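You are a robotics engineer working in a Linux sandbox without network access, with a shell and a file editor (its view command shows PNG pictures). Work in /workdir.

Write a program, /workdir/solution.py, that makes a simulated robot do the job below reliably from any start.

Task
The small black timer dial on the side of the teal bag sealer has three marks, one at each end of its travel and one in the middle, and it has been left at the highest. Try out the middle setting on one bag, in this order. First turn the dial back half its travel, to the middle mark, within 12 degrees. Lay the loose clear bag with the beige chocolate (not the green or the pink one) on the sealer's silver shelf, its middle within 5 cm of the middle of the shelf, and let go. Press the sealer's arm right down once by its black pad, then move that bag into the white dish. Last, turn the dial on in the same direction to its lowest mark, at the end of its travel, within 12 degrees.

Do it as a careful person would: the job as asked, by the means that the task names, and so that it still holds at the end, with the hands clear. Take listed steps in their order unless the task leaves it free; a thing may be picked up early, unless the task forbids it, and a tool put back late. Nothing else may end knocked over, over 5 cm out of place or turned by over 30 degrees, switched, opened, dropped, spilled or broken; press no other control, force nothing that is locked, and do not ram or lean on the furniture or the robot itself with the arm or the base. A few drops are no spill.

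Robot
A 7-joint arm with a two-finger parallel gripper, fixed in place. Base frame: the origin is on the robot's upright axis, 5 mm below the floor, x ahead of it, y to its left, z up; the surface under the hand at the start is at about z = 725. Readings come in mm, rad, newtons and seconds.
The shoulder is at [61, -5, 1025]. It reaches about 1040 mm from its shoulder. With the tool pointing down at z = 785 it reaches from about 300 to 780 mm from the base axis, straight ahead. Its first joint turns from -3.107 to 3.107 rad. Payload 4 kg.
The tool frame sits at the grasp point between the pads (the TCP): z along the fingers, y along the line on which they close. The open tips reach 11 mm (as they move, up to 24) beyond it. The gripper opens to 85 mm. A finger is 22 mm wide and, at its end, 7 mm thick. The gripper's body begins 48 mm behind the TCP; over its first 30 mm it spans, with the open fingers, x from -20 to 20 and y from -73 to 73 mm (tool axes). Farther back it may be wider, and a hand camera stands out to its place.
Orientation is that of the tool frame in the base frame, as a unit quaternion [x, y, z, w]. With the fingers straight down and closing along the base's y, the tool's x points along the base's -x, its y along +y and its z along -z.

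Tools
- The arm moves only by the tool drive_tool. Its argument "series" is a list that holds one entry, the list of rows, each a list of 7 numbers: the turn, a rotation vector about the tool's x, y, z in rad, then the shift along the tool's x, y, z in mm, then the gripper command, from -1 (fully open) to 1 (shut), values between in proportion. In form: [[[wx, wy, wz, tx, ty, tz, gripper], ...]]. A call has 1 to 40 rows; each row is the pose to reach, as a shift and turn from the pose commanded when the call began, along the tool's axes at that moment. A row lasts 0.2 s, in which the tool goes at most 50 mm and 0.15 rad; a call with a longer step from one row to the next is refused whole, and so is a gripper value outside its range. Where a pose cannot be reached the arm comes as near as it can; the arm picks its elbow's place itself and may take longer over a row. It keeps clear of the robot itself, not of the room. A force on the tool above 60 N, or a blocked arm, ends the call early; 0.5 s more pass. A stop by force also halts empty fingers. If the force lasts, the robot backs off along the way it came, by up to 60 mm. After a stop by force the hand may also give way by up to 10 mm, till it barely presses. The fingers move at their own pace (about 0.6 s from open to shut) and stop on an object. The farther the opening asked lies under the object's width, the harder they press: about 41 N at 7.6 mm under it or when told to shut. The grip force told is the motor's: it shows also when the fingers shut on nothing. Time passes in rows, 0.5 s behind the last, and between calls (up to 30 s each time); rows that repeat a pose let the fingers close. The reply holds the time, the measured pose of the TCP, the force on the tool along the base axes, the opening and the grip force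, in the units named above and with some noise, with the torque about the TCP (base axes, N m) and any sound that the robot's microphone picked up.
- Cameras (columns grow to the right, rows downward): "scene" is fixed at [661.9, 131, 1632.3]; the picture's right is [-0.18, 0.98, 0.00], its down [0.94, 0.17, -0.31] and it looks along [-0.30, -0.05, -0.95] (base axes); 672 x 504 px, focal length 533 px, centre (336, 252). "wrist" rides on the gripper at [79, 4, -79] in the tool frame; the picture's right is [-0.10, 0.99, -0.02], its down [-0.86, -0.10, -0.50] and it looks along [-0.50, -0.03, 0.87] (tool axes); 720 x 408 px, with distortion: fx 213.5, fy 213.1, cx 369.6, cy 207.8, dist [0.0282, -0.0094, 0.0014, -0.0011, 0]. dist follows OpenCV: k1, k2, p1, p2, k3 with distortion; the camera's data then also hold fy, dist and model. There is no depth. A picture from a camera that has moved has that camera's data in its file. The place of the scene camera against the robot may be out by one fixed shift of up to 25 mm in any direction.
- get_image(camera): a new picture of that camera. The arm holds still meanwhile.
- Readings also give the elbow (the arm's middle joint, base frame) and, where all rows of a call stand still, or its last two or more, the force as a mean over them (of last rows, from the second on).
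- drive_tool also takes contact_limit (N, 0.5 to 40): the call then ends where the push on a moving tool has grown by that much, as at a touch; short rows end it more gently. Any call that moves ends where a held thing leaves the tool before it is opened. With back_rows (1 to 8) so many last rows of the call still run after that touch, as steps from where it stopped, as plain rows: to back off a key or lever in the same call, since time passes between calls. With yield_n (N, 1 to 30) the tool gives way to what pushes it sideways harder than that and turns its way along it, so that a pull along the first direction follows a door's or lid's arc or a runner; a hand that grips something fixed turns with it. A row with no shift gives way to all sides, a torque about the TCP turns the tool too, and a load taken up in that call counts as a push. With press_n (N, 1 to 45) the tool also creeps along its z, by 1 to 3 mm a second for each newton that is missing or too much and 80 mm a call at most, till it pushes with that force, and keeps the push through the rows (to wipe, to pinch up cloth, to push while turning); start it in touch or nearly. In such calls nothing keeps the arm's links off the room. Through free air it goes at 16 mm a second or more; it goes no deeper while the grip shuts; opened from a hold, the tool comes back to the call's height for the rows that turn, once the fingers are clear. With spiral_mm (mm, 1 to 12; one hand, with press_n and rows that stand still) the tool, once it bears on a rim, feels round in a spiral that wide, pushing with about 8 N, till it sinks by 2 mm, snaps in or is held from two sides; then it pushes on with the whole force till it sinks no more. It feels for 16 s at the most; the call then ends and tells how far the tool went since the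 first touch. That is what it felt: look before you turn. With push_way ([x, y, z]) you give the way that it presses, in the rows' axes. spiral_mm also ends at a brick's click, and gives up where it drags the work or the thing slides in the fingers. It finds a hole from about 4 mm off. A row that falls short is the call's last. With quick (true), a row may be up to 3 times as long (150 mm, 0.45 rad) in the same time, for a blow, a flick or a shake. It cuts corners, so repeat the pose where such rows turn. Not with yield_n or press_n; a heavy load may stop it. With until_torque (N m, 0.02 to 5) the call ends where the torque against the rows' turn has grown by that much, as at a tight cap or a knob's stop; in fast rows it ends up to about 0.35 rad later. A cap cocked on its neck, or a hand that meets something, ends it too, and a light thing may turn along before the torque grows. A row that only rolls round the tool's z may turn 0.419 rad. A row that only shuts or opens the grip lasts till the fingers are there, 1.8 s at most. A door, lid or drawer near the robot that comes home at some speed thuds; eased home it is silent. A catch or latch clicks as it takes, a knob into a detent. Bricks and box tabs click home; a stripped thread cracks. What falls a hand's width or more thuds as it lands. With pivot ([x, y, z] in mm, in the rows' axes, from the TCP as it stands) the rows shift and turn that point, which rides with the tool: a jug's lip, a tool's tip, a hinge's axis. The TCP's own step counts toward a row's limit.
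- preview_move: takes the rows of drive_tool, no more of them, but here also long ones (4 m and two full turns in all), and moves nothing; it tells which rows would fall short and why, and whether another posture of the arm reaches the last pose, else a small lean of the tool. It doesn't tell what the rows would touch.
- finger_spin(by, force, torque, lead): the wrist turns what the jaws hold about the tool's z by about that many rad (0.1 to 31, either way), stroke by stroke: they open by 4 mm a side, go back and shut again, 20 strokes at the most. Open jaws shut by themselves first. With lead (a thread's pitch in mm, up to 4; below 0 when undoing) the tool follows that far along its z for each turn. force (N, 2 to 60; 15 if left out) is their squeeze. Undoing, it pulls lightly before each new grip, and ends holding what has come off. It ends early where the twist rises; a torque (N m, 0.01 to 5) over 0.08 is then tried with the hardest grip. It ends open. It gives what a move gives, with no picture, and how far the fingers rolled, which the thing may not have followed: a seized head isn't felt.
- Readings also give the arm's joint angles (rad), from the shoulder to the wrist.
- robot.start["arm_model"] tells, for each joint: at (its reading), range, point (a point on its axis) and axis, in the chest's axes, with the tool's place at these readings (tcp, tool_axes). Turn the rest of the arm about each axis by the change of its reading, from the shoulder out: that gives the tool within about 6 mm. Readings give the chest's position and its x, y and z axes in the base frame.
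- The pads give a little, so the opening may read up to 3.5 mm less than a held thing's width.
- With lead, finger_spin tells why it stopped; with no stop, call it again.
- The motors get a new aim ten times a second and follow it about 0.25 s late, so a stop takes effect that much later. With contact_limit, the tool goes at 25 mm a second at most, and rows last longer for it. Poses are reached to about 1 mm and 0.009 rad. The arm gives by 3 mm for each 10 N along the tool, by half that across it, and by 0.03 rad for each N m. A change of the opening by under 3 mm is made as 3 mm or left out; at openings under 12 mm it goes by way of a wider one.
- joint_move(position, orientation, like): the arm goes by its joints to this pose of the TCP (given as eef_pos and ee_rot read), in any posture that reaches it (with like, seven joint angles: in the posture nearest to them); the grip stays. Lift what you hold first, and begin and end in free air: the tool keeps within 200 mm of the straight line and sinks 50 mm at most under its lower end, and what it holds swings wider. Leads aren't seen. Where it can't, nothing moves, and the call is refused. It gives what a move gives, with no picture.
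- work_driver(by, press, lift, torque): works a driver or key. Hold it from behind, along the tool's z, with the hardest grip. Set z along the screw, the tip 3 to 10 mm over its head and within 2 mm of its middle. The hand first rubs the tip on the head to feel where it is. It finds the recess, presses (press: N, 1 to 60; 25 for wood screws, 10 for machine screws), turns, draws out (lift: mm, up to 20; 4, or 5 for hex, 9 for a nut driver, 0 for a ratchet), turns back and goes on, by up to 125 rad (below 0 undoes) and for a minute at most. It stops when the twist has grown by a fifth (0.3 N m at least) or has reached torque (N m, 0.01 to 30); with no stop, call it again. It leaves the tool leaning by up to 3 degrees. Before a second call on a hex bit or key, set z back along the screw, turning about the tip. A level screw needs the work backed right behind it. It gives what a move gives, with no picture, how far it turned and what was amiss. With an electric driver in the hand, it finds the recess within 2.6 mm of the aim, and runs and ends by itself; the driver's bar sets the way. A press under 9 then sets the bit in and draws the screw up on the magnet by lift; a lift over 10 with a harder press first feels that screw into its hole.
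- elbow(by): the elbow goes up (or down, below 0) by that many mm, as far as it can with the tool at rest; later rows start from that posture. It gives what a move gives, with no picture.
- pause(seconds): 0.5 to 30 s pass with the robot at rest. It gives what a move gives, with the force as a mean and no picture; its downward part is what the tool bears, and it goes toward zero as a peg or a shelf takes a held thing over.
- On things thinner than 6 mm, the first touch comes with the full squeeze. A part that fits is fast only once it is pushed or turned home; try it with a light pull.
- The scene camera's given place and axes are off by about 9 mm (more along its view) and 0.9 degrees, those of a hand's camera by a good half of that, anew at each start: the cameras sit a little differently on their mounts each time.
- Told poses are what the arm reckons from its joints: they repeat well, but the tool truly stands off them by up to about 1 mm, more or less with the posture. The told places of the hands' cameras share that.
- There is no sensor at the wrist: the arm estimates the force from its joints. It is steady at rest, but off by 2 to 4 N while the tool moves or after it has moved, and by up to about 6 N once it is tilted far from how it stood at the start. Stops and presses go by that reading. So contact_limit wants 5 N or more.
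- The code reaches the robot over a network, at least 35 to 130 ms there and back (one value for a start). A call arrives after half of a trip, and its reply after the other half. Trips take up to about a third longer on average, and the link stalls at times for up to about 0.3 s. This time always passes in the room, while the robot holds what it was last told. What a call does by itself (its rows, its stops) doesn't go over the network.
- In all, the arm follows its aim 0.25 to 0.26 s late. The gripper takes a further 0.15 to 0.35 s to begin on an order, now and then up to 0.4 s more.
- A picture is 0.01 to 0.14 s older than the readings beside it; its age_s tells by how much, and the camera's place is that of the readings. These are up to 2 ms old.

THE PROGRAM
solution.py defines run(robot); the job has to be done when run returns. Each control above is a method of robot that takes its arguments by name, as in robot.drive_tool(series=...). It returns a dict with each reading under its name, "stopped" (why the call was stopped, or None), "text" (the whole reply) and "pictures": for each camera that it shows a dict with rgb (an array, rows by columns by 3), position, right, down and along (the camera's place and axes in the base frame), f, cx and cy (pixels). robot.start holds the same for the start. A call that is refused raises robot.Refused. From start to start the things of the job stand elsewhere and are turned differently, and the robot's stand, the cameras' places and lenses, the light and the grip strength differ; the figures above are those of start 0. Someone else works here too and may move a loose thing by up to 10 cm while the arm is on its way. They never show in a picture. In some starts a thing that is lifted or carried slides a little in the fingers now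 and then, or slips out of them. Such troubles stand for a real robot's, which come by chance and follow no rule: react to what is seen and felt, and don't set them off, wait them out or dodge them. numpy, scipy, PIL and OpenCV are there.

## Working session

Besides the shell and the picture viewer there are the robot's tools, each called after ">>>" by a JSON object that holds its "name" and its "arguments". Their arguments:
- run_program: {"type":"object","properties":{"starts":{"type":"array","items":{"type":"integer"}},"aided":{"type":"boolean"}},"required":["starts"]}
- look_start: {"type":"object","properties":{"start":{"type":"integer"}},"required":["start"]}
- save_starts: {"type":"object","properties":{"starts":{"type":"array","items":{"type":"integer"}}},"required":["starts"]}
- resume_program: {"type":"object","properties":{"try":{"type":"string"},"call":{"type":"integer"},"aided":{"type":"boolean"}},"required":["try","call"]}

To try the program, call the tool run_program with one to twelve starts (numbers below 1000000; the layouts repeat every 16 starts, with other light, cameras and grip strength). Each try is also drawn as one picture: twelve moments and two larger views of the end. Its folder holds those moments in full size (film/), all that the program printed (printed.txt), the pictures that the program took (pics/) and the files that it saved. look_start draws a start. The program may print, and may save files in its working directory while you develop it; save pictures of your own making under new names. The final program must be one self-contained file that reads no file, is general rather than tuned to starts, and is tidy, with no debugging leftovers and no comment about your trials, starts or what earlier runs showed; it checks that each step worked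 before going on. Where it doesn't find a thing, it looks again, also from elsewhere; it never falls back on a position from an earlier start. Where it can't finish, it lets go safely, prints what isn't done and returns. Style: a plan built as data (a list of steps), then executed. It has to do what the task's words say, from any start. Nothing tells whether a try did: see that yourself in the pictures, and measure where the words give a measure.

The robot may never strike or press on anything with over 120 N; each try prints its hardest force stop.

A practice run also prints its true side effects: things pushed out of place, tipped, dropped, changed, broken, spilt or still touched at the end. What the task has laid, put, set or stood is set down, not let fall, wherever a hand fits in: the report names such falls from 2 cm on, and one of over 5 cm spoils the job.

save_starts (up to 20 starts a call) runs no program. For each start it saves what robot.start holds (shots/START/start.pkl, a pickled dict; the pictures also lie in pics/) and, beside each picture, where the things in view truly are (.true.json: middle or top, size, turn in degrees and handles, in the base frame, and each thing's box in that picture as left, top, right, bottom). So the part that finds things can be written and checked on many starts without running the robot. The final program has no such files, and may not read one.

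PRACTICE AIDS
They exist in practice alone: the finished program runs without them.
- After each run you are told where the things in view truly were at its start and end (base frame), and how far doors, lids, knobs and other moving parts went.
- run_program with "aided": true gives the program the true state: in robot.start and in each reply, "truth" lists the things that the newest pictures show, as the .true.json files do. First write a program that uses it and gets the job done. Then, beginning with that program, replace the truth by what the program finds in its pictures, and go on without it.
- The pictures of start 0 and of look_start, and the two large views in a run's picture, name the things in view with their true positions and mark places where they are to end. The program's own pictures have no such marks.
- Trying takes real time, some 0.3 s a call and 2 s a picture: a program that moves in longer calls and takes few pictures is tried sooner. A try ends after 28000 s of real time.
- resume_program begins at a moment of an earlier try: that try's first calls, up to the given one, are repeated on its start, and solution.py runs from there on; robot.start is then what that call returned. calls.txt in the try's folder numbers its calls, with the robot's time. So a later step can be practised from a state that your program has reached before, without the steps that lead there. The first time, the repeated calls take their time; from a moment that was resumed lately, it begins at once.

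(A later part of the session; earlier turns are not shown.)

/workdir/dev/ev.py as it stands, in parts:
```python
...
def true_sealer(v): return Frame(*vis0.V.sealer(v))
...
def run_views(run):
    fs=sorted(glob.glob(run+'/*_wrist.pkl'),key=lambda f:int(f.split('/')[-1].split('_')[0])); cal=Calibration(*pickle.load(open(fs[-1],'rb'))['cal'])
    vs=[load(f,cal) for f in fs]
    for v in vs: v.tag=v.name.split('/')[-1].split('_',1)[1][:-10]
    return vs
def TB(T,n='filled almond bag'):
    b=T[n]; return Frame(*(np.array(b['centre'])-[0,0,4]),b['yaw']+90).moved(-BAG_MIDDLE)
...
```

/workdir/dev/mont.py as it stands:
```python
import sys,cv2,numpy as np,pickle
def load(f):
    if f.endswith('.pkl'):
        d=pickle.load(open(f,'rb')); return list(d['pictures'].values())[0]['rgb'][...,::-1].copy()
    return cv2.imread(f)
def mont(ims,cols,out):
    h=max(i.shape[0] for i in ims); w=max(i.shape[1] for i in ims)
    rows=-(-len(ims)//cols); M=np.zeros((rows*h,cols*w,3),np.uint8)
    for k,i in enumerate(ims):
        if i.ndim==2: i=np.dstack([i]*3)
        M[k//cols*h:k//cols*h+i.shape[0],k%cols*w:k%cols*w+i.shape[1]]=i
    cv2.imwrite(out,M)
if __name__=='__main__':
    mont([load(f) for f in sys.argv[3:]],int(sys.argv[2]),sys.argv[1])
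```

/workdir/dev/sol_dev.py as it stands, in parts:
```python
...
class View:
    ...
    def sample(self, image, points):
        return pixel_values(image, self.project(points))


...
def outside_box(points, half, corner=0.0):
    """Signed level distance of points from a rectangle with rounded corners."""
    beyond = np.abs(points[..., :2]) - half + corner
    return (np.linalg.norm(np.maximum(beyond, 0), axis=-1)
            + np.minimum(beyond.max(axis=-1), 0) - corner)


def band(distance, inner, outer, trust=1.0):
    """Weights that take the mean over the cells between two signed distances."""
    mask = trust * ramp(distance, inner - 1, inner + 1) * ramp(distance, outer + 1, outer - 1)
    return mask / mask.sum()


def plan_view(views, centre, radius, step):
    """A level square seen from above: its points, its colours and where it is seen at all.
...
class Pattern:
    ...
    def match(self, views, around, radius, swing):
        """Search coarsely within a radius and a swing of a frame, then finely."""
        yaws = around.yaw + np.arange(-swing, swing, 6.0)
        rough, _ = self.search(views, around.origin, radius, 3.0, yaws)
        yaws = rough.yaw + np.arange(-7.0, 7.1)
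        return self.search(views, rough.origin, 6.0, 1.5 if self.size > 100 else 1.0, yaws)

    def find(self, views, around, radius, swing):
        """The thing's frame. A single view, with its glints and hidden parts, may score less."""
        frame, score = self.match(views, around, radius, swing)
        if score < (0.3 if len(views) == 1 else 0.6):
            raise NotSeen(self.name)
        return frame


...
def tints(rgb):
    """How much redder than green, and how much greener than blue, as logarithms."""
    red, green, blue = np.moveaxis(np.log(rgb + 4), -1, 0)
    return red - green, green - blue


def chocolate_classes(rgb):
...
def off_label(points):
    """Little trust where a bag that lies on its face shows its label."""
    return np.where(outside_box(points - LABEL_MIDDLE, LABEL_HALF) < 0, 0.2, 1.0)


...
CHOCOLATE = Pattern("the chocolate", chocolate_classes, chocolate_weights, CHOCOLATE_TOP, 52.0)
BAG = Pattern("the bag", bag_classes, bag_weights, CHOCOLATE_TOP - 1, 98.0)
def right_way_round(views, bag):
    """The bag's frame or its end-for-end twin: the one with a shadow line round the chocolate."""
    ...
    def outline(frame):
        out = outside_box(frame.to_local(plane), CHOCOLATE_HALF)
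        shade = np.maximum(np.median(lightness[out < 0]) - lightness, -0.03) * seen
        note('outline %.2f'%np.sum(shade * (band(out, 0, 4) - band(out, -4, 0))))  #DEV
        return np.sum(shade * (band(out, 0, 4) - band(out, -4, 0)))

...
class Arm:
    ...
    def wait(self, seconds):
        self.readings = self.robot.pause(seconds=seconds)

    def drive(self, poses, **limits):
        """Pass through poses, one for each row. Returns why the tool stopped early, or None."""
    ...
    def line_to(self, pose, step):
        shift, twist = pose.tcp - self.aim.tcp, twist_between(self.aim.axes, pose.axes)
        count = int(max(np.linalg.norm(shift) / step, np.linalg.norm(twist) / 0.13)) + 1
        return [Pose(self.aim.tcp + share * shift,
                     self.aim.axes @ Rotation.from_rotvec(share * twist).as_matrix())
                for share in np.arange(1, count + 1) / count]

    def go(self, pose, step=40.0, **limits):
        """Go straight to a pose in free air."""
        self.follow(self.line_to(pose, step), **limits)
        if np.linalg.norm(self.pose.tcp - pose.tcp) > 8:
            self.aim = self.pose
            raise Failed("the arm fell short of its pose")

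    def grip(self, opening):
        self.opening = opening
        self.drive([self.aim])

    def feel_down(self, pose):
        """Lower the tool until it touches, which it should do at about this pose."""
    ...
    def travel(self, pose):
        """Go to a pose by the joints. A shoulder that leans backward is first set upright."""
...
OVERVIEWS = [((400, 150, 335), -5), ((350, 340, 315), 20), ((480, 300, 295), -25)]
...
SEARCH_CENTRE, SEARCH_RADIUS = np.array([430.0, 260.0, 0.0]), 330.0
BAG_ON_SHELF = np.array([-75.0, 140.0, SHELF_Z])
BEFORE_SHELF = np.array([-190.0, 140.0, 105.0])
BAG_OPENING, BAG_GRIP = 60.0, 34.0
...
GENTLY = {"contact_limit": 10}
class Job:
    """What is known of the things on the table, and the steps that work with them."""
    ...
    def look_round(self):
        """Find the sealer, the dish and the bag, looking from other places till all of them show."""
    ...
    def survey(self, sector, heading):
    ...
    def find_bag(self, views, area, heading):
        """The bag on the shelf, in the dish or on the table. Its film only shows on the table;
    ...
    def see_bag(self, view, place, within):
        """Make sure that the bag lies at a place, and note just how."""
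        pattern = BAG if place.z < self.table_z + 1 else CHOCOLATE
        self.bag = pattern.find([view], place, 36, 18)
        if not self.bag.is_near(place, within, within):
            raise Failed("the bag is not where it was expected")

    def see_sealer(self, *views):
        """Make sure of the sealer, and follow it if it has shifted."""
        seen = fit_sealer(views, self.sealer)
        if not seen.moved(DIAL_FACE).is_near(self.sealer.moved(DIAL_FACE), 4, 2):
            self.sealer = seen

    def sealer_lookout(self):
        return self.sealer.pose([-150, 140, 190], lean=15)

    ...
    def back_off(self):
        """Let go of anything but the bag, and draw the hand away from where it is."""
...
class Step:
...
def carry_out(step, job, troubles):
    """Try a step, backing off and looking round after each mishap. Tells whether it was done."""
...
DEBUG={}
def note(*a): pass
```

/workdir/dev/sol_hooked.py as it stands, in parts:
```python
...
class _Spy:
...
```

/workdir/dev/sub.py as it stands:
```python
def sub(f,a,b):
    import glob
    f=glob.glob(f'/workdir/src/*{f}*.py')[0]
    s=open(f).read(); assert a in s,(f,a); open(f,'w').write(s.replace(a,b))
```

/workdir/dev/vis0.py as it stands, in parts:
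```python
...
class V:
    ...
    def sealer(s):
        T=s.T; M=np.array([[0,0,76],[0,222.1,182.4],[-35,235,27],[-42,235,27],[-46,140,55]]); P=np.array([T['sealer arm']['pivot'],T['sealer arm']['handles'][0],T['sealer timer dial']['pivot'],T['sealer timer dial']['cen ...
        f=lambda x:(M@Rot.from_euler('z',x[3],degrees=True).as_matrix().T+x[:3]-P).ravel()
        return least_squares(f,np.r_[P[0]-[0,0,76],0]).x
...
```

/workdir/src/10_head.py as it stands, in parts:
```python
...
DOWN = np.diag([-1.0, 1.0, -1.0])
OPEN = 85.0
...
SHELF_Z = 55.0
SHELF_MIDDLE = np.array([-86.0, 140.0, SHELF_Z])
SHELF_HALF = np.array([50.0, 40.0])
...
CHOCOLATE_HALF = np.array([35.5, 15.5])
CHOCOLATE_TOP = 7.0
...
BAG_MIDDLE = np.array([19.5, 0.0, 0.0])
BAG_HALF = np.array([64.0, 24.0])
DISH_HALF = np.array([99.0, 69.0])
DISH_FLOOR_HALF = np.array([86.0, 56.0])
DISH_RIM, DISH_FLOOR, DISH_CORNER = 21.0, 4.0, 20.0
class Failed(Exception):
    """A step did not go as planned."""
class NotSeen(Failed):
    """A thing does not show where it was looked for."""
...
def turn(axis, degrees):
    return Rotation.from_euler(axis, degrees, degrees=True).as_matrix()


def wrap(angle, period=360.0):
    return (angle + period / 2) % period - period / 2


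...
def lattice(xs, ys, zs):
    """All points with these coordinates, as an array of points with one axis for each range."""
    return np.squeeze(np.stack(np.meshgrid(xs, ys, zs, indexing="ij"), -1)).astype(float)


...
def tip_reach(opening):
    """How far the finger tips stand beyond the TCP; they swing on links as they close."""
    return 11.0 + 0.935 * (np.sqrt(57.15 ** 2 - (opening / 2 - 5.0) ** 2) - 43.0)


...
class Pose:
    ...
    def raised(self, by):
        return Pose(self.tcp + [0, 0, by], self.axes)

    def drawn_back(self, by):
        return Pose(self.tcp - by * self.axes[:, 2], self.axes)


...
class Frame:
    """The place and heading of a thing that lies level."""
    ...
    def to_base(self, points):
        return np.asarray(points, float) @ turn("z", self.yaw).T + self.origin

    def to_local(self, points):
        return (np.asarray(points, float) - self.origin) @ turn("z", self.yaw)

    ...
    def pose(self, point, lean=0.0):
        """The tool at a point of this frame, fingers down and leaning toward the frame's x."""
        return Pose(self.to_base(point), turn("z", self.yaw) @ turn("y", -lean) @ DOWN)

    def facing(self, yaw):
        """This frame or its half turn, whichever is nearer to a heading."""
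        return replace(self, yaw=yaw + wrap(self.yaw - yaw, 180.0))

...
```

View /workdir/dev/m.png

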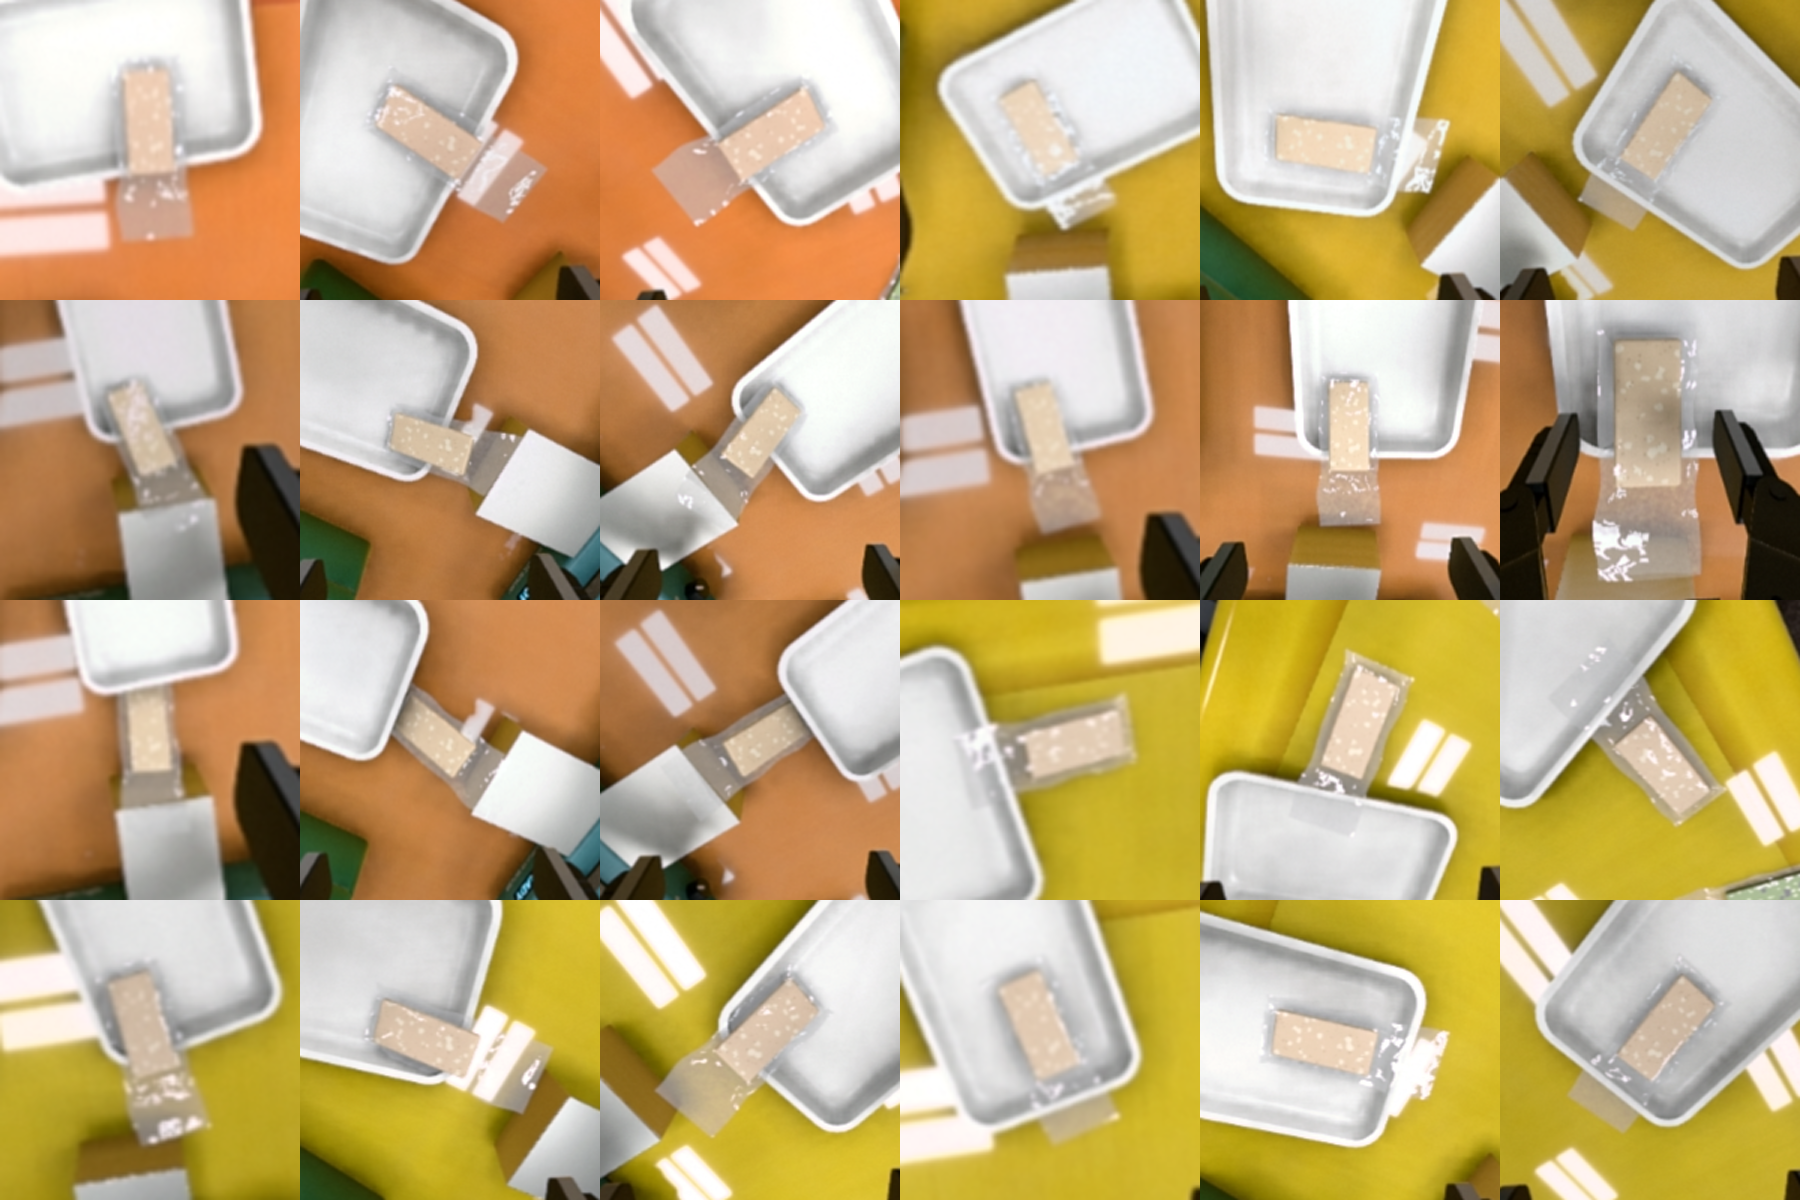

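```bash
cd /workdir; python3 -c "import scipy;print(scipy.__version__)"; cat > dev/t14.py <<'E'
from ev import *
from scipy.optimize import differential_evolution
from multiprocessing import Pool
def rings():
    pts=lattice(np.arange(-41.25,42,2.5),np.arange(-21.25,22,2.5),CHOCOLATE_TOP).reshape(-1,3)
    P=[];W=[]
    for out,w in ((-8,.3),(-4,.3),(-1.5,.4),(1.5,-.6),(4,-.4)):
        hx,hy=CHOCOLATE_HALF+out
        p=np.vstack([*lattice(np.linspace(-hx,hx,9),[-hy,hy],CHOCOLATE_TOP),*lattice([-hx,hx],np.linspace(-hy,hy,7)[1:-1],CHOCOLATE_TOP)])
        t=off_label(p); P.append(p); W.append(w*t/t.sum())
    return np.vstack(P),np.concatenate(W)
P,W=rings()
def likeness(view,rough):
    rgb=view.rgb; f=np.dstack([*tints(rgb),np.log(rgb[...,1]+4)/3]).astype(np.float32)
    near=rough.to_base(lattice(np.arange(-30,31,2),np.arange(-12,13,2),CHOCOLATE_TOP))
    s=view.sample(f,near); b=chocolate_classes(view.sample(rgb,near))[0]
    ref=np.median(s[b>=np.median(b)],axis=0)
    return 1/(1+np.sum(((f-ref)/SIG)**2,axis=2))
SIG=float(sys.argv[1]) if len(sys.argv)>1 else .08
def fit(views,rough):
    ims=[likeness(v,rough) for v in views]
    def axes(x): return Rotation.from_euler('ZYX',x[3:].T+[rough.yaw,0,0],degrees=True).as_matrix()
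    def cost(x):
        pts=np.einsum('nij,kj->nki',axes(x),P)+rough.origin+x[:3].T[:,None]
        return -np.mean([v.sample(im,pts)@W for v,im in zip(views,ims)],axis=0)
    lim=np.array([25,25,30,25,50,40])
    r=differential_evolution(cost,list(zip(-lim,lim)),vectorized=True,updating='deferred',popsize=20,maxiter=120,tol=.002,polish=False,seed=0)
    return r.x,axes(r.x),-r.fun
def one(a):
    run,k=a; vs=run_views('runs/012_start'+run); z=true_sealer(vs[3]).z
    if vs[k+3].tag: return f'{run} {k} -'
    b=vs[k+4].T['filled almond bag']; t=TB(vs[k+4].T)
    ms=[CHOCOLATE.match(vs[k:k+3],Frame(t.x+40,t.y+30,z+h),130,90) for h in (0,15,30,45)]
    rough,sc=max(ms,key=lambda m:m[1]); rough=rough.facing(t.yaw)
    t0=time.time(); x,A,s=fit(vs[k+3:k+5],rough)
    c=rough.origin+x[:3]+A@(BAG_MIDDLE+[0,0,4])
    ext=2*(np.abs(A[2])@[64,25,4])
    return f"{run} {k} rough {np.array([m[1] for m in ms])} {t.to_local(rough.origin).round()} fit {s:.2f} err {(c-b['centre']).round(1)} ypr {wrap(rough.yaw+x[3]-t.yaw):.0f} {x[4]:.0f} {x[5]:.0f} tilt {np.degrees(np.arccos(A[2,2])):.0f}/{b['tilt']} ext {ext:.0f}/{np.ptp(b['foot_top_z']):.0f} {time.time()-t0:.1f}s"
if __name__=='__main__':
    cv2.setNumThreads(1)
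    for s in Pool(4).map(one,[(r,k) for r,ks in (('0',[12,17]),('1',[7,17,27,32]),('2',[7,12,17,32,37]),('12',[7,17,22,27,37,42])) for k in ks]): print(s)
E
python3 dev/t14.py
```

```text
1.16.1
0 12 rough [0.64 0.68 0.5  0.46] [ 1.  0. -5.] fit 0.61 err [ 1.2  0.4 -2.9] ypr -0 -12 -0 tilt 12/15 ext 35/43 0.4s
0 17 rough [0.59 0.67 0.58 0.45] [ 1.  1. -5.] fit 0.59 err [ 1.1  0.5 -3.2] ypr 0 -13 1 tilt 13/15 ext 36/43 0.4s
1 7 rough [0.82 0.73 0.64 0.6 ] [ 2. -1. -4.] fit 0.57 err [-1.  -1.1  1. ] ypr -2 -3 3 tilt 4/0 ext 16/8 0.4s
1 17 rough [0.47 0.47 0.48 0.48] [29.  4. 30.] fit 0.42 err [-5.  -5.9 66.6] ypr -0 -24 3 tilt 24/0 ext 62/8 0.5s
1 27 rough [0.63 0.7  0.7  0.65] [-1.  6.  2.] fit 0.64 err [ 0.2  0.7 -2.6] ypr -0 -7 -4 tilt 8/9 ext 27/28 0.4s
1 32 rough [0.72 0.7  0.61 0.56] [  0.  -2. -13.] fit 0.65 err [ 0.1  0.4 -2.5] ypr 0 -7 -3 tilt 8/9 ext 26/28 0.4s
2 7 rough [0.48 0.55 0.5  0.45] [  2.  -4. -17.] fit 0.66 err [ 2.3  0.8 -3.4] ypr 1 -22 -3 tilt 22/28 ext 58/70 0.4s
2 12 rough [0.56 0.54 0.51 0.46] [  5.  -7. -31.] fit 0.65 err [ 1.5  0.3 -2.5] ypr 1 -23 -3 tilt 23/28 ext 60/68 0.4s
2 17 rough [0.52 0.53 0.51 0.56] [-4. 10. 18.] fit 0.58 err [ 1.4  0.8 -0.9] ypr 1 -19 -4 tilt 19/23 ext 53/60 0.4s
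2 32 rough [0.5  0.49 0.45 0.5 ] [-6.  1. 14.] fit 0.51 err [ 2.3 -0.3  2.8] ypr -0 -38 -0 tilt 38/32 ext 85/75 0.5s
2 37 rough [0.49 0.45 0.44 0.5 ] [-5.  2. 15.] fit 0.45 err [  6.4  -2.4 -12.3] ypr -8 20 -12 tilt 23/30 ext 60/74 0.5s
12 7 rough [0.48 0.48 0.49 0.51] [-5. -9. 33.] fit 0.57 err [-0.1 -0.6  3.7] ypr 1 -2 5 tilt 5/11 ext 16/34 0.4s
12 17 rough [0.54 0.6  0.51 0.51] [-2.  0. -7.] fit 0.63 err [ 1.2  0.4 -2.1] ypr -0 -16 -1 tilt 16/17 ext 43/47 0.3s
12 22 rough [0.57 0.62 0.56 0.51] [-2.  0. -5.] fit 0.65 err [ 1.3 -0.2 -2.1] ypr -0 -13 -2 tilt 13/16 ext 38/43 0.4s
12 27 rough [0.64 0.63 0.58 0.6 ] [  1.  -5. -19.] fit 0.64 err [ 1.7  0.1 -3.4] ypr 0 -11 -3 tilt 11/15 ext 35/40 0.3s
12 37 rough [0.81 0.75 0.61 0.51] [  1.  -2. -14.] fit 0.66 err [ 1.  -0.2 -2. ] ypr -0 -8 -4 tilt 9/9 ext 29/29 0.3s
12 42 rough [0.84 0.74 0.65 0.49] [  0.  -2. -13.] fit 0.66 err [ 1.3 -0.2 -1.2] ypr -1 -8 -3 tilt 8/9 ext 27/29 0.2s
```

```bash
cd /workdir; cp src_v1/60_job.py src/60_job.py; cp src_v1/50_arm.py src/50_arm.py;  cp src_v1/10_head.py src/10_head.py; cp src_v1/40_dish.py src/40_dish.py; cd dev; python3 - <<'E'
from sub import sub
sub('head','import least_squares','import differential_evolution, least_squares')
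sub('head','''    """The place and heading of a thing that lies level."""
    x: float
    y: float
    z: float
    yaw: float = 0.0

    @property
    def origin(self):
        return np.array([self.x, self.y, self.z])

    def to_base(self, points):
        return np.asarray(points, float) @ turn("z", self.yaw).T + self.origin

    def to_local(self, points):
        return (np.asarray(points, float) - self.origin) @ turn("z", self.yaw)

    def moved(self, shift, by=0.0):
        return Frame(*self.to_base(shift), self.yaw + by)
''','''    """The place and heading of a thing, and its tilt if it doesn't lie level."""
    x: float
    y: float
    z: float
    yaw: float = 0.0
    pitch: float = 0.0
    roll: float = 0.0

    @property
    def origin(self):
        return np.array([self.x, self.y, self.z])

    @property
    def axes(self):
        return turn("ZYX", [self.yaw, self.pitch, self.roll])

    @property
    def level(self):
        return self.pitch == self.roll == 0

    def to_base(self, points):
        return np.asarray(points, float) @ self.axes.T + self.origin

    def to_local(self, points):
        return (np.asarray(points, float) - self.origin) @ self.axes

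    def moved(self, shift, by=0.0):
        return Frame(*self.to_base(shift), self.yaw + by, self.pitch, self.roll)
''')
sub('head','''turn("z", self.yaw) @ turn("y", -lean) @ DOWN)''','''self.axes @ turn("y", -lean) @ DOWN)''')
sub('sealer','turn("z", sealer.yaw))','sealer.axes)')
sub('job','turn("z", self.sealer.yaw) @','self.sealer.axes @')
sub('dish','''def colour_cast(views, dish):''','''def chocolate_ring(out):
    """Points on the chocolate's top, at a distance outside its outline."""
    x, y = CHOCOLATE_HALF + out
    return np.vstack([*lattice(np.linspace(-x, x, 9), [-y, y], CHOCOLATE_TOP),
                      *lattice([-x, x], np.linspace(-y, y, 7)[1:-1], CHOCOLATE_TOP)])


def chocolate_likeness(view, bag):
    """How like the chocolate each pixel is, going by the beige that shows near the bag's place."""
    rgb = view.rgb
    looks = np.dstack([*tints(rgb), LW * np.log(rgb[..., 1] + 4)])
    near = bag.to_base(lattice(np.arange(-30, 31, 2), np.arange(-12, 13, 2), CHOCOLATE_TOP))
    beige, = chocolate_classes(view.sample(rgb, near))
    own = np.median(view.sample(looks, near)[beige >= np.percentile(beige, 70)], axis=0)
    return 1 / (1 + np.sum(((looks - own) / SIG) ** 2, axis=2))


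LW,SIG=0.5,0.08  #DEV
RINGS = {-8.0: 0.3, -4.0: 0.3, -1.5: 0.4, 1.5: -0.6, 4.0: -0.4}  #DEV
def fit_lean(views, bag):
    """The bag's frame from close views, with its height and tilt left free."""
    rings = [chocolate_ring(out) for out in RINGS]
    weights = np.concatenate([share * off_label(ring) / off_label(ring).sum()
                              for share, ring in zip(RINGS.values(), rings)])
    images = [chocolate_likeness(view, bag) for view in views]

    def mismatch(frames):
        places, angles = np.hsplit(frames.T, 2)
        points = np.einsum("nij,kj->nki", turn("ZYX", angles), np.vstack(rings)) + places[:, None]
        return -np.mean([view.sample(image, points) for view, image in zip(views, images)], 0) @ weights

    guess, span = np.array([*bag.origin, bag.yaw, 0, 0]), np.array([25, 25, 35, 25, 45, 35])
    best = differential_evolution(mismatch, list(zip(guess - span, guess + span)), x0=guess, seed=0,
                                  popsize=30, maxiter=150, tol=0.002, polish=False,
                                  vectorized=True, updating="deferred")
    note('lean %.2f'%-best.fun,best.x); DEBUG.update(lean=-best.fun)  #DEV
    if -best.fun < 0.35:
        raise NotSeen("the chocolate")
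    return Frame(*best.x)


def barer_side(views, bag):
    """On which side of the bag, 1 or -1 along its y, more of the warm table top shows."""
    plane, rgb, _ = plan_view(views, bag.origin, 120.0, 2.0)
    local = bag.to_local(plane)
    beside = band(outside_box(local - BAG_MIDDLE, BAG_HALF), 4, 36) * np.sign(local[..., 1])
    return np.copysign(1.0, np.sum(beside * sum(tints(rgb))))


def colour_cast(views, dish):''')
sub('arm','''    def look(self):
''','''    def look_from(self, pose):
        self.travel(pose)
        return self.look()

    def look(self):
''')
sub('arm','''        """Lower the tool until it touches, which it should do at about this pose."""
        for _ in range(2):
            touched = self.drive(self.line_to(pose.raised(-8), 2.0), contact_limit=6)
            if not touched:
                raise Failed("the hand found nothing to rest on")
            note('touch %.1f'%(self.pose.tcp[2] - pose.tcp[2]))  #DEV
            if self.pose.tcp[2] < pose.tcp[2] + 4.5:
                return
        raise Failed("the hand met something on its way down")
''','''        """Feel the way to a pose and, if nothing is touched, some way beyond. Tells whether the
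        tool got there. An early touch is tried a second time, as the force readings are noisy."""
        for _ in range(2):
            self.drive(self.line_to(pose.drawn_back(-beyond), step), contact_limit=6)
            note('touch %.1f'%((pose.tcp - self.pose.tcp) @ pose.axes[:, 2]))  #DEV
            if (pose.tcp - self.pose.tcp) @ pose.axes[:, 2] < 4:
                return True
        return False
''')
sub('arm','def feel_down(self, pose):','def feel_to(self, pose, step, beyond=0.0):')
sub('job','''SEARCH_CENTRE, SEARCH''','''CLOSE_VIEWS = [(0, 80, 160), (-90, 0, 160), (0, -80, 160)]
SEARCH_CENTRE, SEARCH''')
sub('job','''BAG_HOLD_HEIGHT = 22.0
''','''BAG_HOLD_HEIGHT = 22.0
GRIP_PLACES = (0.0, -24.0, 18.0)
''')
sub('job','''        self.pressed = False

''','''        self.fallen = self.pressed = False

''')
sub('job','''        heading = self.arm.pose.yaw
''','')
sub('job','ROUGH_TABLE_Z, sweep), heading)','ROUGH_TABLE_Z, sweep))')
sub('job','''    def survey(self, sector, heading):
        views = []
        for point, yaw in OVERVIEWS:
            self.arm.travel(sector.moved(point, yaw).pose([0, 0, 0], lean=-12))
            views.append(self.arm.look())
''','''    def survey(self, sector):
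        views = [self.arm.look_from(sector.moved(point, yaw).pose([0, 0, 0], lean=-12))
                 for point, yaw in OVERVIEWS]
''')
sub('job','''            self.bag = self.find_bag(views, area, heading)
''','''            self.bag = (self.find_fallen_bag if self.fallen else self.find_bag)(views, area)
''')
sub('job','def find_bag(self, views, area, heading):','def find_bag(self, views, area):')
sub('job','''elsewhere it lies about as the hand headed when it left it."""''','''elsewhere it is taken to lie the same way round as before."""''')
sub('job','''bag.facing(heading)
        return right_way_round(views, BAG.find(views, area, SEARCH_RADIUS, 180))
''','''bag.facing((self.bag or bag).yaw)
        return right_way_round(views, BAG.find(views, area, SEARCH_RADIUS, 180))

    def find_fallen_bag(self, views, area):
        """The bag after it has slipped from the fingers, when it may lean on something."""
        try:
            return self.look_closely(self.find_bag(views, area))[0]
        except NotSeen:
            around = Frame(self.bag.x, self.bag.y, self.table_z + DISH_RIM, self.bag.yaw)
            matches = [pattern.match(views, around, 120, 90) for pattern in (CHOCOLATE, BAG)]
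            return self.look_closely(max(matches, key=lambda match: match[1])[0])[0]

    def look_closely(self, bag):
        """How a bag near this level frame lies, and the close views that show it."""
        x, y, _ = self.sealer.to_local(bag.origin)
        spot = self.sealer.moved([min(x, BAG_ON_SHELF[0]), y, 0])
        views = [self.arm.look_from(spot.pose(point)) for point in CLOSE_VIEWS]
        seen = fit_lean(views, bag)
        ground = self.ground_under(seen.origin)
        return seen if seen.z > ground + 4 else Frame(seen.x, seen.y, ground, seen.yaw), views

    def ground_under(self, point):
        if outside_box(self.sealer.to_local(point) - SHELF_MIDDLE, SHELF_HALF) < 0:
            return self.table_z + SHELF_Z
        in_dish = outside_box(self.dish.to_local(point), DISH_FLOOR_HALF) < 0
        return self.table_z + DISH_FLOOR * in_dish
''')
sub('job','''        """Make sure that the bag lies at a place, and note just how."""
''','''        """Make sure that the bag lies at a level place, and note just how."""
        if not place.level:
            return
''')
sub('job','''        self.arm.travel(self.sealer_lookout())
        self.see_sealer(self.arm.look())
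''','''        self.see_sealer(self.arm.look_from(self.sealer_lookout()))
''')
sub('job','''        touch = self.bag.pose([0, 0, tip_reach(BAG_OPENING)])
        self.arm.go(touch.raised(40), 25)
        self.arm.go(touch.raised(12), 5, **GENTLY)
        self.see_bag(self.arm.look(), self.bag, 10)
        self.arm.feel_down(touch)
        self.arm.go(self.arm.aim.raised(1))
''','''        if not any(self.straddle_bag(along) for along in GRIP_PLACES):
            self.slide_clear()
            raise Failed("there was no room for the fingers")
        self.arm.go(self.arm.aim.raised(1))
''')
sub('job','''    def set_down(self, place, view):''','''    def straddle_bag(self, along):
        """Lower the fingers on both sides of the bag. Tells whether there was room for them."""
        touch = self.bag.pose([along, 0, tip_reach(BAG_OPENING)])
        self.arm.go(touch.drawn_back(40), 25)
        if self.arm.feel_to(touch.drawn_back(12), 4):
            self.see_bag(self.arm.look(), self.bag, 10)
            if self.arm.feel_to(touch, 2, beyond=6):
                return True
        self.arm.go(touch.drawn_back(40), 10)
        self.see_bag(self.arm.look(), self.bag, 10)
        return False

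    def slide_clear(self):
        """If the bag lies flat on the table, slide it aside under the shut finger tips."""
        self.arm.go(self.bag.pose([0, 0, 75]))
        self.back_off()
        self.arm.grip(OPEN)
        bag, views = self.look_closely(self.bag)
        if bag.z == self.table_z:
            away = bag.moved([0, 0, CHOCOLATE_TOP + tip_reach(0.0)], -90 * barer_side(views, bag))
            self.arm.travel(away.pose([-5, 0, 130]))
            self.arm.grip(0.0)
            self.arm.go(away.pose([-5, 0, 30]), 25)
            if self.arm.feel_to(away.pose([-5, 0, 0]), 3, beyond=6):
                self.arm.drive(self.arm.line_to(away.pose([-40, 0, 0]), 4), press_n=6)

    def set_down(self, place, view):''')
sub('job','''        self.arm.feel_down(release)
        self.arm.grip(BAG_OPENING)
''','''        if not self.arm.feel_to(release, 2, beyond=8) or not self.carrying:
            raise Failed("the bag did not come to rest in its place")
        self.arm.grip(BAG_OPENING)
        self.fallen = False
''')
sub('job','CHOCOLATE.find([view], hand, 30, 18)','CHOCOLATE.find([view], hand, 36, 18)')
sub('job','if self.bag.z > self.table_z + DISH_RIM:','if self.bag.z >= self.table_z + SHELF_Z - 1:')
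sub('job','''            self.arm.go(self.bag.pose([0, 0, BEFORE_SHELF[2]]), 20)
''','''            self.arm.go(self.under_hand().pose([0, 0, BEFORE_SHELF[2]]), 20)

    def under_hand(self):
        return Frame(*self.arm.pose.tcp[:2], self.table_z, self.arm.pose.yaw)
''')
sub('job','''        elif self.arm.opening:
''','''        elif self.arm.opening:
            if self.arm.opening == BAG_GRIP:
                self.bag, self.fallen = self.under_hand(), True
''')
E
cd ..; dev/mk.sh; cat > dev/droptest.py <<'E'

# ---- development only: deliberate drops
_OUT=np.vstack([*lattice([-38,0,38,76],[-16,16],0),*lattice([-11,11],[-43,43],0)])
def _room(j,bag):
    p=bag.to_base(_OUT); d,s=j.dish.to_local(p),j.sealer.to_local(p)
    if outside_box(j.dish.to_local(bag.origin),DISH_HALF,20)<0: return -outside_box(d,DISH_FLOOR_HALF).max()
    return np.min([outside_box(d,DISH_HALF,20),outside_box(s-SHELF_MIDDLE,SHELF_HALF)])
def run(robot):
    s=_Spy(robot); job=Job(s); job.look_round()
    rng=np.random.default_rng(int(robot.start['pictures']['wrist']['rgb'].sum()))
    fb=Job.find_fallen_bag
    def find_fallen_bag(self,views,area):
        n=_N[0]-3
        try: v=fb(self,views,area)
        except NotSeen: print(' pic',n,'notseen'); raise
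        b=_T['filled almond bag']
        print(' pic',n,'z%.0f t%s/%.0f'%(b['centre'][2]-4-self.table_z,b['tilt'],np.degrees(np.arccos(v.axes[2,2]))),*np.int32(np.round(v.to_base(BAG_MIDDLE+[0,0,4])-b['centre'])),'y%.0f'%wrap(v.yaw-b['yaw']-90))
        return v
    Job.find_fallen_bag=find_fallen_bag
    home=job.bag; T=(Failed,s.Refused)
    for k in range(NDROP):
        if not carry_out(Step('',Job.fetch_bag,tries=4),job,T): break
        end=job.sealer.moved(BEFORE_SHELF)
        for _ in range(100):
            a=rng.uniform(.1,1.); p=home.origin*(1-a)+end.origin*a+rng.normal(0,15,3)
            bag=Frame(p[0],p[1],job.table_z,home.yaw+a*wrap(end.yaw-home.yaw)+rng.normal(0,15))
            if _room(job,bag)<0: break
        try:
            job.arm.travel(bag.pose([0,0,105])); flip=rng.random()<.5
            print('drop %.1f'%a,'flip'*flip)
            if flip: job.arm.grip(0); job.arm.wait(1)
            job.arm.grip(50); job.arm.grip(BAG_GRIP)
        except T as e: print('!',str(e)[:40])
        if not carry_out(Step('',Job.recover,tries=1),job,T): break
    else:
        carry_out(Step('',Job.lay_on_shelf,tries=4),job,T) and carry_out(Step('',Job.put_in_dish,tries=4),job,T)
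    print('t',s.last['time'],'Fmax %.0f'%s.fmax)
NDROP=5
E
cat dev/sol_hooked.py dev/droptest.py > solution.py; python3 -m pyflakes dev/sol_dev.py 2>&1 | head
```

```text
python3.13: No module named pyflakes
```

>>> {"name": "run_program", "arguments": {"starts": [0,1,2,12], "aided": true}}

```text
start 0: the program ran to its end; ended at 384 s after 245 calls; force stops 0; side effects: none; picture: runs/013_start0/film.png
truly, at the start (base frame, mm): sealer timer dial middle [674.0, 149.0, 752.0], turned to 50.0 degrees (shut -50.0, open 50.0); filled almond bag middle [431.0, 302.0, 730.0], turned -65.0 degrees; sealer shelf top [659.0, 55.0, 780.0], turned -97.0 degrees; sealer arm middle [704.0, 49.0, 854.0], turned to -20.0 degrees (shut -20.0, open 0.0); white dish top [378.0, 140.0, 729.0], turned 179.0 degrees; cash box lid middle [402.0, -137.0, 812.0], turned to -0.0 degrees (shut 0.0, open 110.0); cash box key middle [342.0, -116.0, 811.0], turned to 0.0 degrees (shut 90.0, open 0.0); cash box middle [404.0, -137.0, 760.0], turned -112.0 degrees; pen middle [621.0, -226.0, 730.0], turned 1.0 degrees; white serving dish middle [378.0, 140.0, 736.0], turned 179.0 degrees; bag sealer middle [658.0, 45.0, 771.0], turned -97.0 degrees
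truly, at the end (base frame, mm): sealer timer dial middle [674.0, 149.0, 752.0], turned to 50.0 degrees (shut -50.0, open 50.0); filled almond bag middle [378.0, 139.0, 734.0], turned -1.0 degrees; sealer shelf top [659.0, 55.0, 780.0], turned -97.0 degrees; sealer arm middle [704.0, 49.0, 854.0], turned to -20.0 degrees (shut -20.0, open 0.0); white dish top [376.0, 141.0, 729.0], turned 179.0 degrees; white serving dish middle [376.0, 141.0, 736.0], turned 179.0 degrees; filled matcha bag middle [414.0, 389.0, 730.0], turned -48.0 degrees; cash box key middle [342.0, -116.0, 811.0], turned to 0.0 degrees (shut 90.0, open 0.0); cash box lid middle [402.0, -137.0, 812.0], turned to -0.0 degrees (shut 0.0, open 110.0); print key middle [611.0, 331.0, 768.0], slid to -0.0 (shut 0.0, open 3.0); clear key middle [641.0, 314.0, 768.0], slid to -0.0 (shut 0.0, open 3.0); cash box middle [404.0, -137.0, 760.0], turned -112.0 degrees; pouch key middle [645.0, 349.0, 768.0], slid to -0.0 (shut 0.0, open 3.0); cake key middle [673.0, 310.0, 768.0], slid to -0.0 (shut 0.0, open 3.0); tin key middle [649.0, 384.0, 768.0], slid to -0.0 (shut 0.0, open 3.0); stick key middle [677.0, 345.0, 768.0], slid to -0.0 (shut 0.0, open 3.0)
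truly, parts that move: sealer timer dial turns from -50 (shut) to 50 (open) degrees: 50 at the start, 50 to 50 on the way, 50 at the end; sealer arm turns from -20 (shut) to 0 (open) degrees: -20 at the start, -20 to -20 on the way, -20 at the end; cash box lid turns from 0 (shut) to 110 (open) degrees: -0 at the start, -0 to -0 on the way, -0 at the end; cash box key turns from 90 (shut) to 0 (open) degrees: 0 at the start, 0 to 0 on the way, 0 at the end; print key slides from 0 (shut) to 3 (open) mm: -0 at the start, -0 to -0 on the way, -0 at the end; clear key slides from 0 (shut) to 3 (open) mm: -0 at the start, -0 to -0 on the way, -0 at the end; pouch key slides from 0 (shut) to 3 (open) mm: -0 at the start, -0 to -0 on the way, -0 at the end; cake key slides from 0 (shut) to 3 (open) mm: -0 at the start, -0 to -0 on the way, -0 at the end
drop 0.3 
 pic 7 z14 t15/6 -5 1 3 y-178
While trying to : the fingers missed the bag
drop 0.7 flip
 pic 27 z10 t12/8 -1 0 0 y2
drop 0.5 flip
 pic 35 z1 t180/0 -1 0 -1 y179
drop 0.6 flip
 pic 43 z11 t168/11 -1 0 1 y180
drop 0.4 
solution.py:1237: RuntimeWarning: invalid value encountered in arccos
  print(' pic',n,'z%.0f t%s/%.0f'%(b['centre'][2]-4-self.table_z,b['tilt'],np.degrees(np.arccos(v.axes[2,2]))),*np.int32(np.round(v.to_base(BAG_MIDDLE+[0,0,4])-b['centre'])),'y%.0f'%wrap(v.yaw-b['yaw']-90))
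 pic 51 z1 t180/nan -1 0 -1 y180
t 384.4 Fmax 8

start 1: the program ran to its end; ended at 330 s after 220 calls; force stops 0; side effects: none; picture: runs/013_start1/film.png
truly, at the start (base frame, mm): sealer timer dial middle [712.0, 162.0, 748.0], turned to 50.0 degrees (shut -50.0, open 50.0); filled almond bag middle [335.0, 249.0, 725.0], turned 177.0 degrees; sealer shelf top [703.0, 68.0, 776.0], turned -93.0 degrees; sealer arm middle [749.0, 65.0, 850.0], turned to -20.0 degrees (shut -20.0, open 0.0); white dish top [485.0, 114.0, 725.0], turned -161.0 degrees; cash box key middle [387.0, -138.0, 807.0], turned to 0.0 degrees (shut 90.0, open 0.0); cash box lid middle [447.0, -159.0, 807.0], turned to -0.0 degrees (shut 0.0, open 110.0); cash box middle [449.0, -160.0, 756.0], turned -112.0 degrees
truly, at the end (base frame, mm): sealer timer dial middle [712.0, 162.0, 748.0], turned to 50.0 degrees (shut -50.0, open 50.0); filled almond bag middle [495.0, 99.0, 729.0], turned -161.0 degrees; sealer shelf top [703.0, 68.0, 776.0], turned -93.0 degrees; sealer arm middle [749.0, 65.0, 850.0], turned to -20.0 degrees (shut -20.0, open 0.0); white dish top [494.0, 102.0, 725.0], turned -162.0 degrees; white serving dish middle [494.0, 102.0, 732.0], turned -162.0 degrees; cash box key middle [387.0, -138.0, 807.0], turned to 0.0 degrees (shut 90.0, open 0.0); cash box lid middle [447.0, -159.0, 807.0], turned to -0.0 degrees (shut 0.0, open 110.0); print key middle [638.0, 340.0, 763.0], slid to -0.0 (shut 0.0, open 3.0); clear key middle [669.0, 325.0, 763.0], slid to -0.0 (shut 0.0, open 3.0); bag sealer middle [703.0, 58.0, 767.0], turned -93.0 degrees; cash box middle [449.0, -160.0, 756.0], turned -112.0 degrees; cake key middle [701.0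, 323.0, 763.0], slid to -0.0 (shut 0.0, open 3.0); pouch key middle [671.0, 360.0, 763.0], slid to -0.0 (shut 0.0, open 3.0); filled matcha bag middle [439.0, 401.0, 725.0], turned -75.0 degrees; stick key middle [703.0, 358.0, 763.0], slid to -0.0 (shut 0.0, open 3.0)
truly, parts that move: sealer timer dial turns from -50 (shut) to 50 (open) degrees: 50 at the start, 50 to 50 on the way, 50 at the end; sealer arm turns from -20 (shut) to 0 (open) degrees: -20 at the start, -20 to -20 on the way, -20 at the end; cash box key turns from 90 (shut) to 0 (open) degrees: 0 at the start, 0 to 0 on the way, 0 at the end; cash box lid turns from 0 (shut) to 110 (open) degrees: -0 at the start, -0 to -0 on the way, -0 at the end; print key slides from 0 (shut) to 3 (open) mm: -0 at the start, -0 to -0 on the way, -0 at the end; clear key slides from 0 (shut) to 3 (open) mm: -0 at the start, -0 to -0 on the way, -0 at the end; pouch key slides from 0 (shut) to 3 (open) mm: -0 at the start, -0 to -0 on the way, -0 at the end; tin key slides from 0 (shut) to 3 (open) mm: -0 at the start, -0 to -0 on the way, -0 at the end
drop 0.6 flip
 pic 7 z4 t0/0 -1 -1 0 y0
drop 0.8 flip
 pic 15 z13 t8/10 0 0 1 y-0
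drop 0.3 
 pic 23 z11 t11/9 0 0 1 y1
drop 0.9 flip
 pic 31 z29 t26/26 1 0 1 y0
drop 0.6 
 pic 39 z13 t10/9 0 0 0 y0
t 330.2 Fmax 11

start 2: the program ran to its end; ended at 101 s after 58 calls; force stops 0; side effects: open bag is still touched; picture: runs/013_start2/film.png
truly, at the start (base frame, mm): sealer timer dial middle [670.0, 322.0, 738.0], turned to 50.0 degrees (shut -50.0, open 50.0); filled almond bag middle [485.0, 381.0, 716.0], turned 59.0 degrees; sealer shelf top [671.0, 227.0, 766.0], turned -86.0 degrees; sealer arm middle [717.0, 230.0, 840.0], turned to -20.0 degrees (shut -20.0, open 0.0); white dish top [436.0, 221.0, 715.0], turned -82.0 degrees; white serving dish middle [436.0, 221.0, 722.0], turned -82.0 degrees
truly, at the end (base frame, mm): sealer timer dial middle [670.0, 322.0, 738.0], turned to 50.0 degrees (shut -50.0, open 50.0); filled almond bag middle [496.0, 214.0, 957.0], turned -74.0 degrees; sealer shelf top [671.0, 227.0, 766.0], turned -86.0 degrees; sealer arm middle [717.0, 230.0, 840.0], turned to -20.0 degrees (shut -20.0, open 0.0); white dish top [440.0, 221.0, 715.0], turned -81.0 degrees; white serving dish middle [440.0, 221.0, 722.0], turned -81.0 degrees; cash box lid middle [438.0, -42.0, 798.0], turned to -0.0 degrees (shut 0.0, open 110.0); cash box key middle [375.0, -43.0, 798.0], turned to 0.0 degrees (shut 90.0, open 0.0); bag sealer middle [673.0, 217.0, 757.0], turned -86.0 degrees; cash box middle [441.0, -42.0, 746.0], turned -92.0 degrees; print key middle [575.0, 490.0, 754.0], slid to -0.0 (shut 0.0, open 3.0); clear key middle [608.0, 479.0, 754.0], slid to -0.0 (shut 0.0, open 3.0); pen middle [686.0, 13.0, 717.0], turned 22.0 degrees; cake key middle [640.0, 481.0, 754.0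], slid to -0.0 (shut 0.0, open 3.0); pouch key middle [605.0, 514.0, 754.0], slid to -0.0 (shut 0.0, open 3.0); stick key middle [637.0, 516.0, 754.0], slid to -0.0 (shut 0.0, open 3.0)
truly, parts that move: sealer timer dial turns from -50 (shut) to 50 (open) degrees: 50 at the start, 50 to 50 on the way, 50 at the end; sealer arm turns from -20 (shut) to 0 (open) degrees: -20 at the start, -20 to -20 on the way, -20 at the end; cash box key turns from 90 (shut) to 0 (open) degrees: 0 at the start, 0 to 0 on the way, 0 at the end; cash box lid turns from 0 (shut) to 110 (open) degrees: -0 at the start, -0 to -0 on the way, -0 at the end; print key slides from 0 (shut) to 3 (open) mm: -0 at the start, -0 to -0 on the way, -0 at the end; clear key slides from 0 (shut) to 3 (open) mm: -0 at the start, -0 to -0 on the way, -0 at the end; pouch key slides from 0 (shut) to 3 (open) mm: -0 at the start, -0 to -0 on the way, -0 at the end; cake key slides from 0 (shut) to 3 (open) mm: -0 at the start, -0 to -0 on the way, -0 at the end
drop 0.8 
 pic 7 z31 t28/28 0 0 1 y1
! it found no way there; nothing moved
While trying to : it found no way there; nothing moved
t 101.2 Fmax 10

start 12: the program ran to its end; ended at 320 s after 215 calls; force stops 0; side effects: none; picture: runs/013_start12/film.png
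truly, at the start (base frame, mm): sealer timer dial middle [698.0, 220.0, 755.0], turned to 50.0 degrees (shut -50.0, open 50.0); filled almond bag middle [365.0, 335.0, 733.0], turned -115.0 degrees; sealer shelf top [696.0, 125.0, 783.0], turned -89.0 degrees; sealer arm middle [742.0, 125.0, 857.0], turned to -20.0 degrees (shut -20.0, open 0.0); white dish top [433.0, 166.0, 732.0], turned -77.0 degrees; cash box lid middle [432.0, -111.0, 815.0], turned to -0.0 degrees (shut 0.0, open 110.0); cash box key middle [370.0, -99.0, 815.0], turned to 0.0 degrees (shut 90.0, open 0.0); cash box middle [434.0, -112.0, 763.0], turned -104.0 degrees; white serving dish middle [433.0, 166.0, 739.0], turned -77.0 degrees
truly, at the end (base frame, mm): sealer timer dial middle [698.0, 220.0, 755.0], turned to 50.0 degrees (shut -50.0, open 50.0); filled almond bag middle [440.0, 162.0, 737.0], turned 103.0 degrees; sealer shelf top [696.0, 125.0, 783.0], turned -89.0 degrees; sealer arm middle [742.0, 125.0, 857.0], turned to -20.0 degrees (shut -20.0, open 0.0); white dish top [437.0, 162.0, 732.0], turned -77.0 degrees; white serving dish middle [437.0, 162.0, 739.0], turned -77.0 degrees; cash box key middle [370.0, -99.0, 815.0], turned to 0.0 degrees (shut 90.0, open 0.0); cash box lid middle [432.0, -111.0, 815.0], turned to -0.0 degrees (shut 0.0, open 110.0); cash box middle [434.0, -112.0, 763.0], turned -104.0 degrees; filled matcha bag middle [408.0, 425.0, 733.0], turned -104.0 degrees; print key middle [612.0, 392.0, 771.0], slid to -0.0 (shut 0.0, open 3.0); clear key middle [644.0, 380.0, 771.0], slid to -0.0 (shut 0.0, open 3.0); bag sealer middle [697.0, 115.0, 774.0], turned -89.0 degrees; cake key middle [676.0, 380.0, 771.0], slid to -0.0 (shut 0.0,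 open 3.0); pouch key middle [643.0, 415.0, 771.0], slid to -0.0 (shut 0.0, open 3.0); stick key middle [675.0, 415.0, 771.0], slid to -0.0 (shut 0.0, open 3.0)
truly, parts that move: sealer timer dial turns from -50 (shut) to 50 (open) degrees: 50 at the start, 50 to 50 on the way, 50 at the end; sealer arm turns from -20 (shut) to 0 (open) degrees: -20 at the start, -20 to -20 on the way, -20 at the end; cash box lid turns from 0 (shut) to 110 (open) degrees: -0 at the start, -0 to -0 on the way, -0 at the end; cash box key turns from 90 (shut) to 0 (open) degrees: 0 at the start, 0 to 0 on the way, 0 at the end; print key slides from 0 (shut) to 3 (open) mm: -0 at the start, -0 to -0 on the way, -0 at the end; clear key slides from 0 (shut) to 3 (open) mm: -0 at the start, -0 to -0 on the way, -0 at the end; pouch key slides from 0 (shut) to 3 (open) mm: -0 at the start, -0 to -0 on the way, -0 at the end; tin key slides from 0 (shut) to 3 (open) mm: -0 at the start, -0 to -0 on the way, -0 at the end
drop 0.4 
 pic 7 z12 t11/9 0 -1 1 y1
drop 0.6 flip
 pic 15 z13 t8/11 1 0 0 y-1
drop 0.2 
 pic 23 z1 t0/0 0 0 -1 y0
drop 0.5 
 pic 31 z13 t11/8 0 -1 1 y-1
drop 0.7 
 pic 39 z15 t170/12 1 -1 1 y-180
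t 320.0 Fmax 8
```

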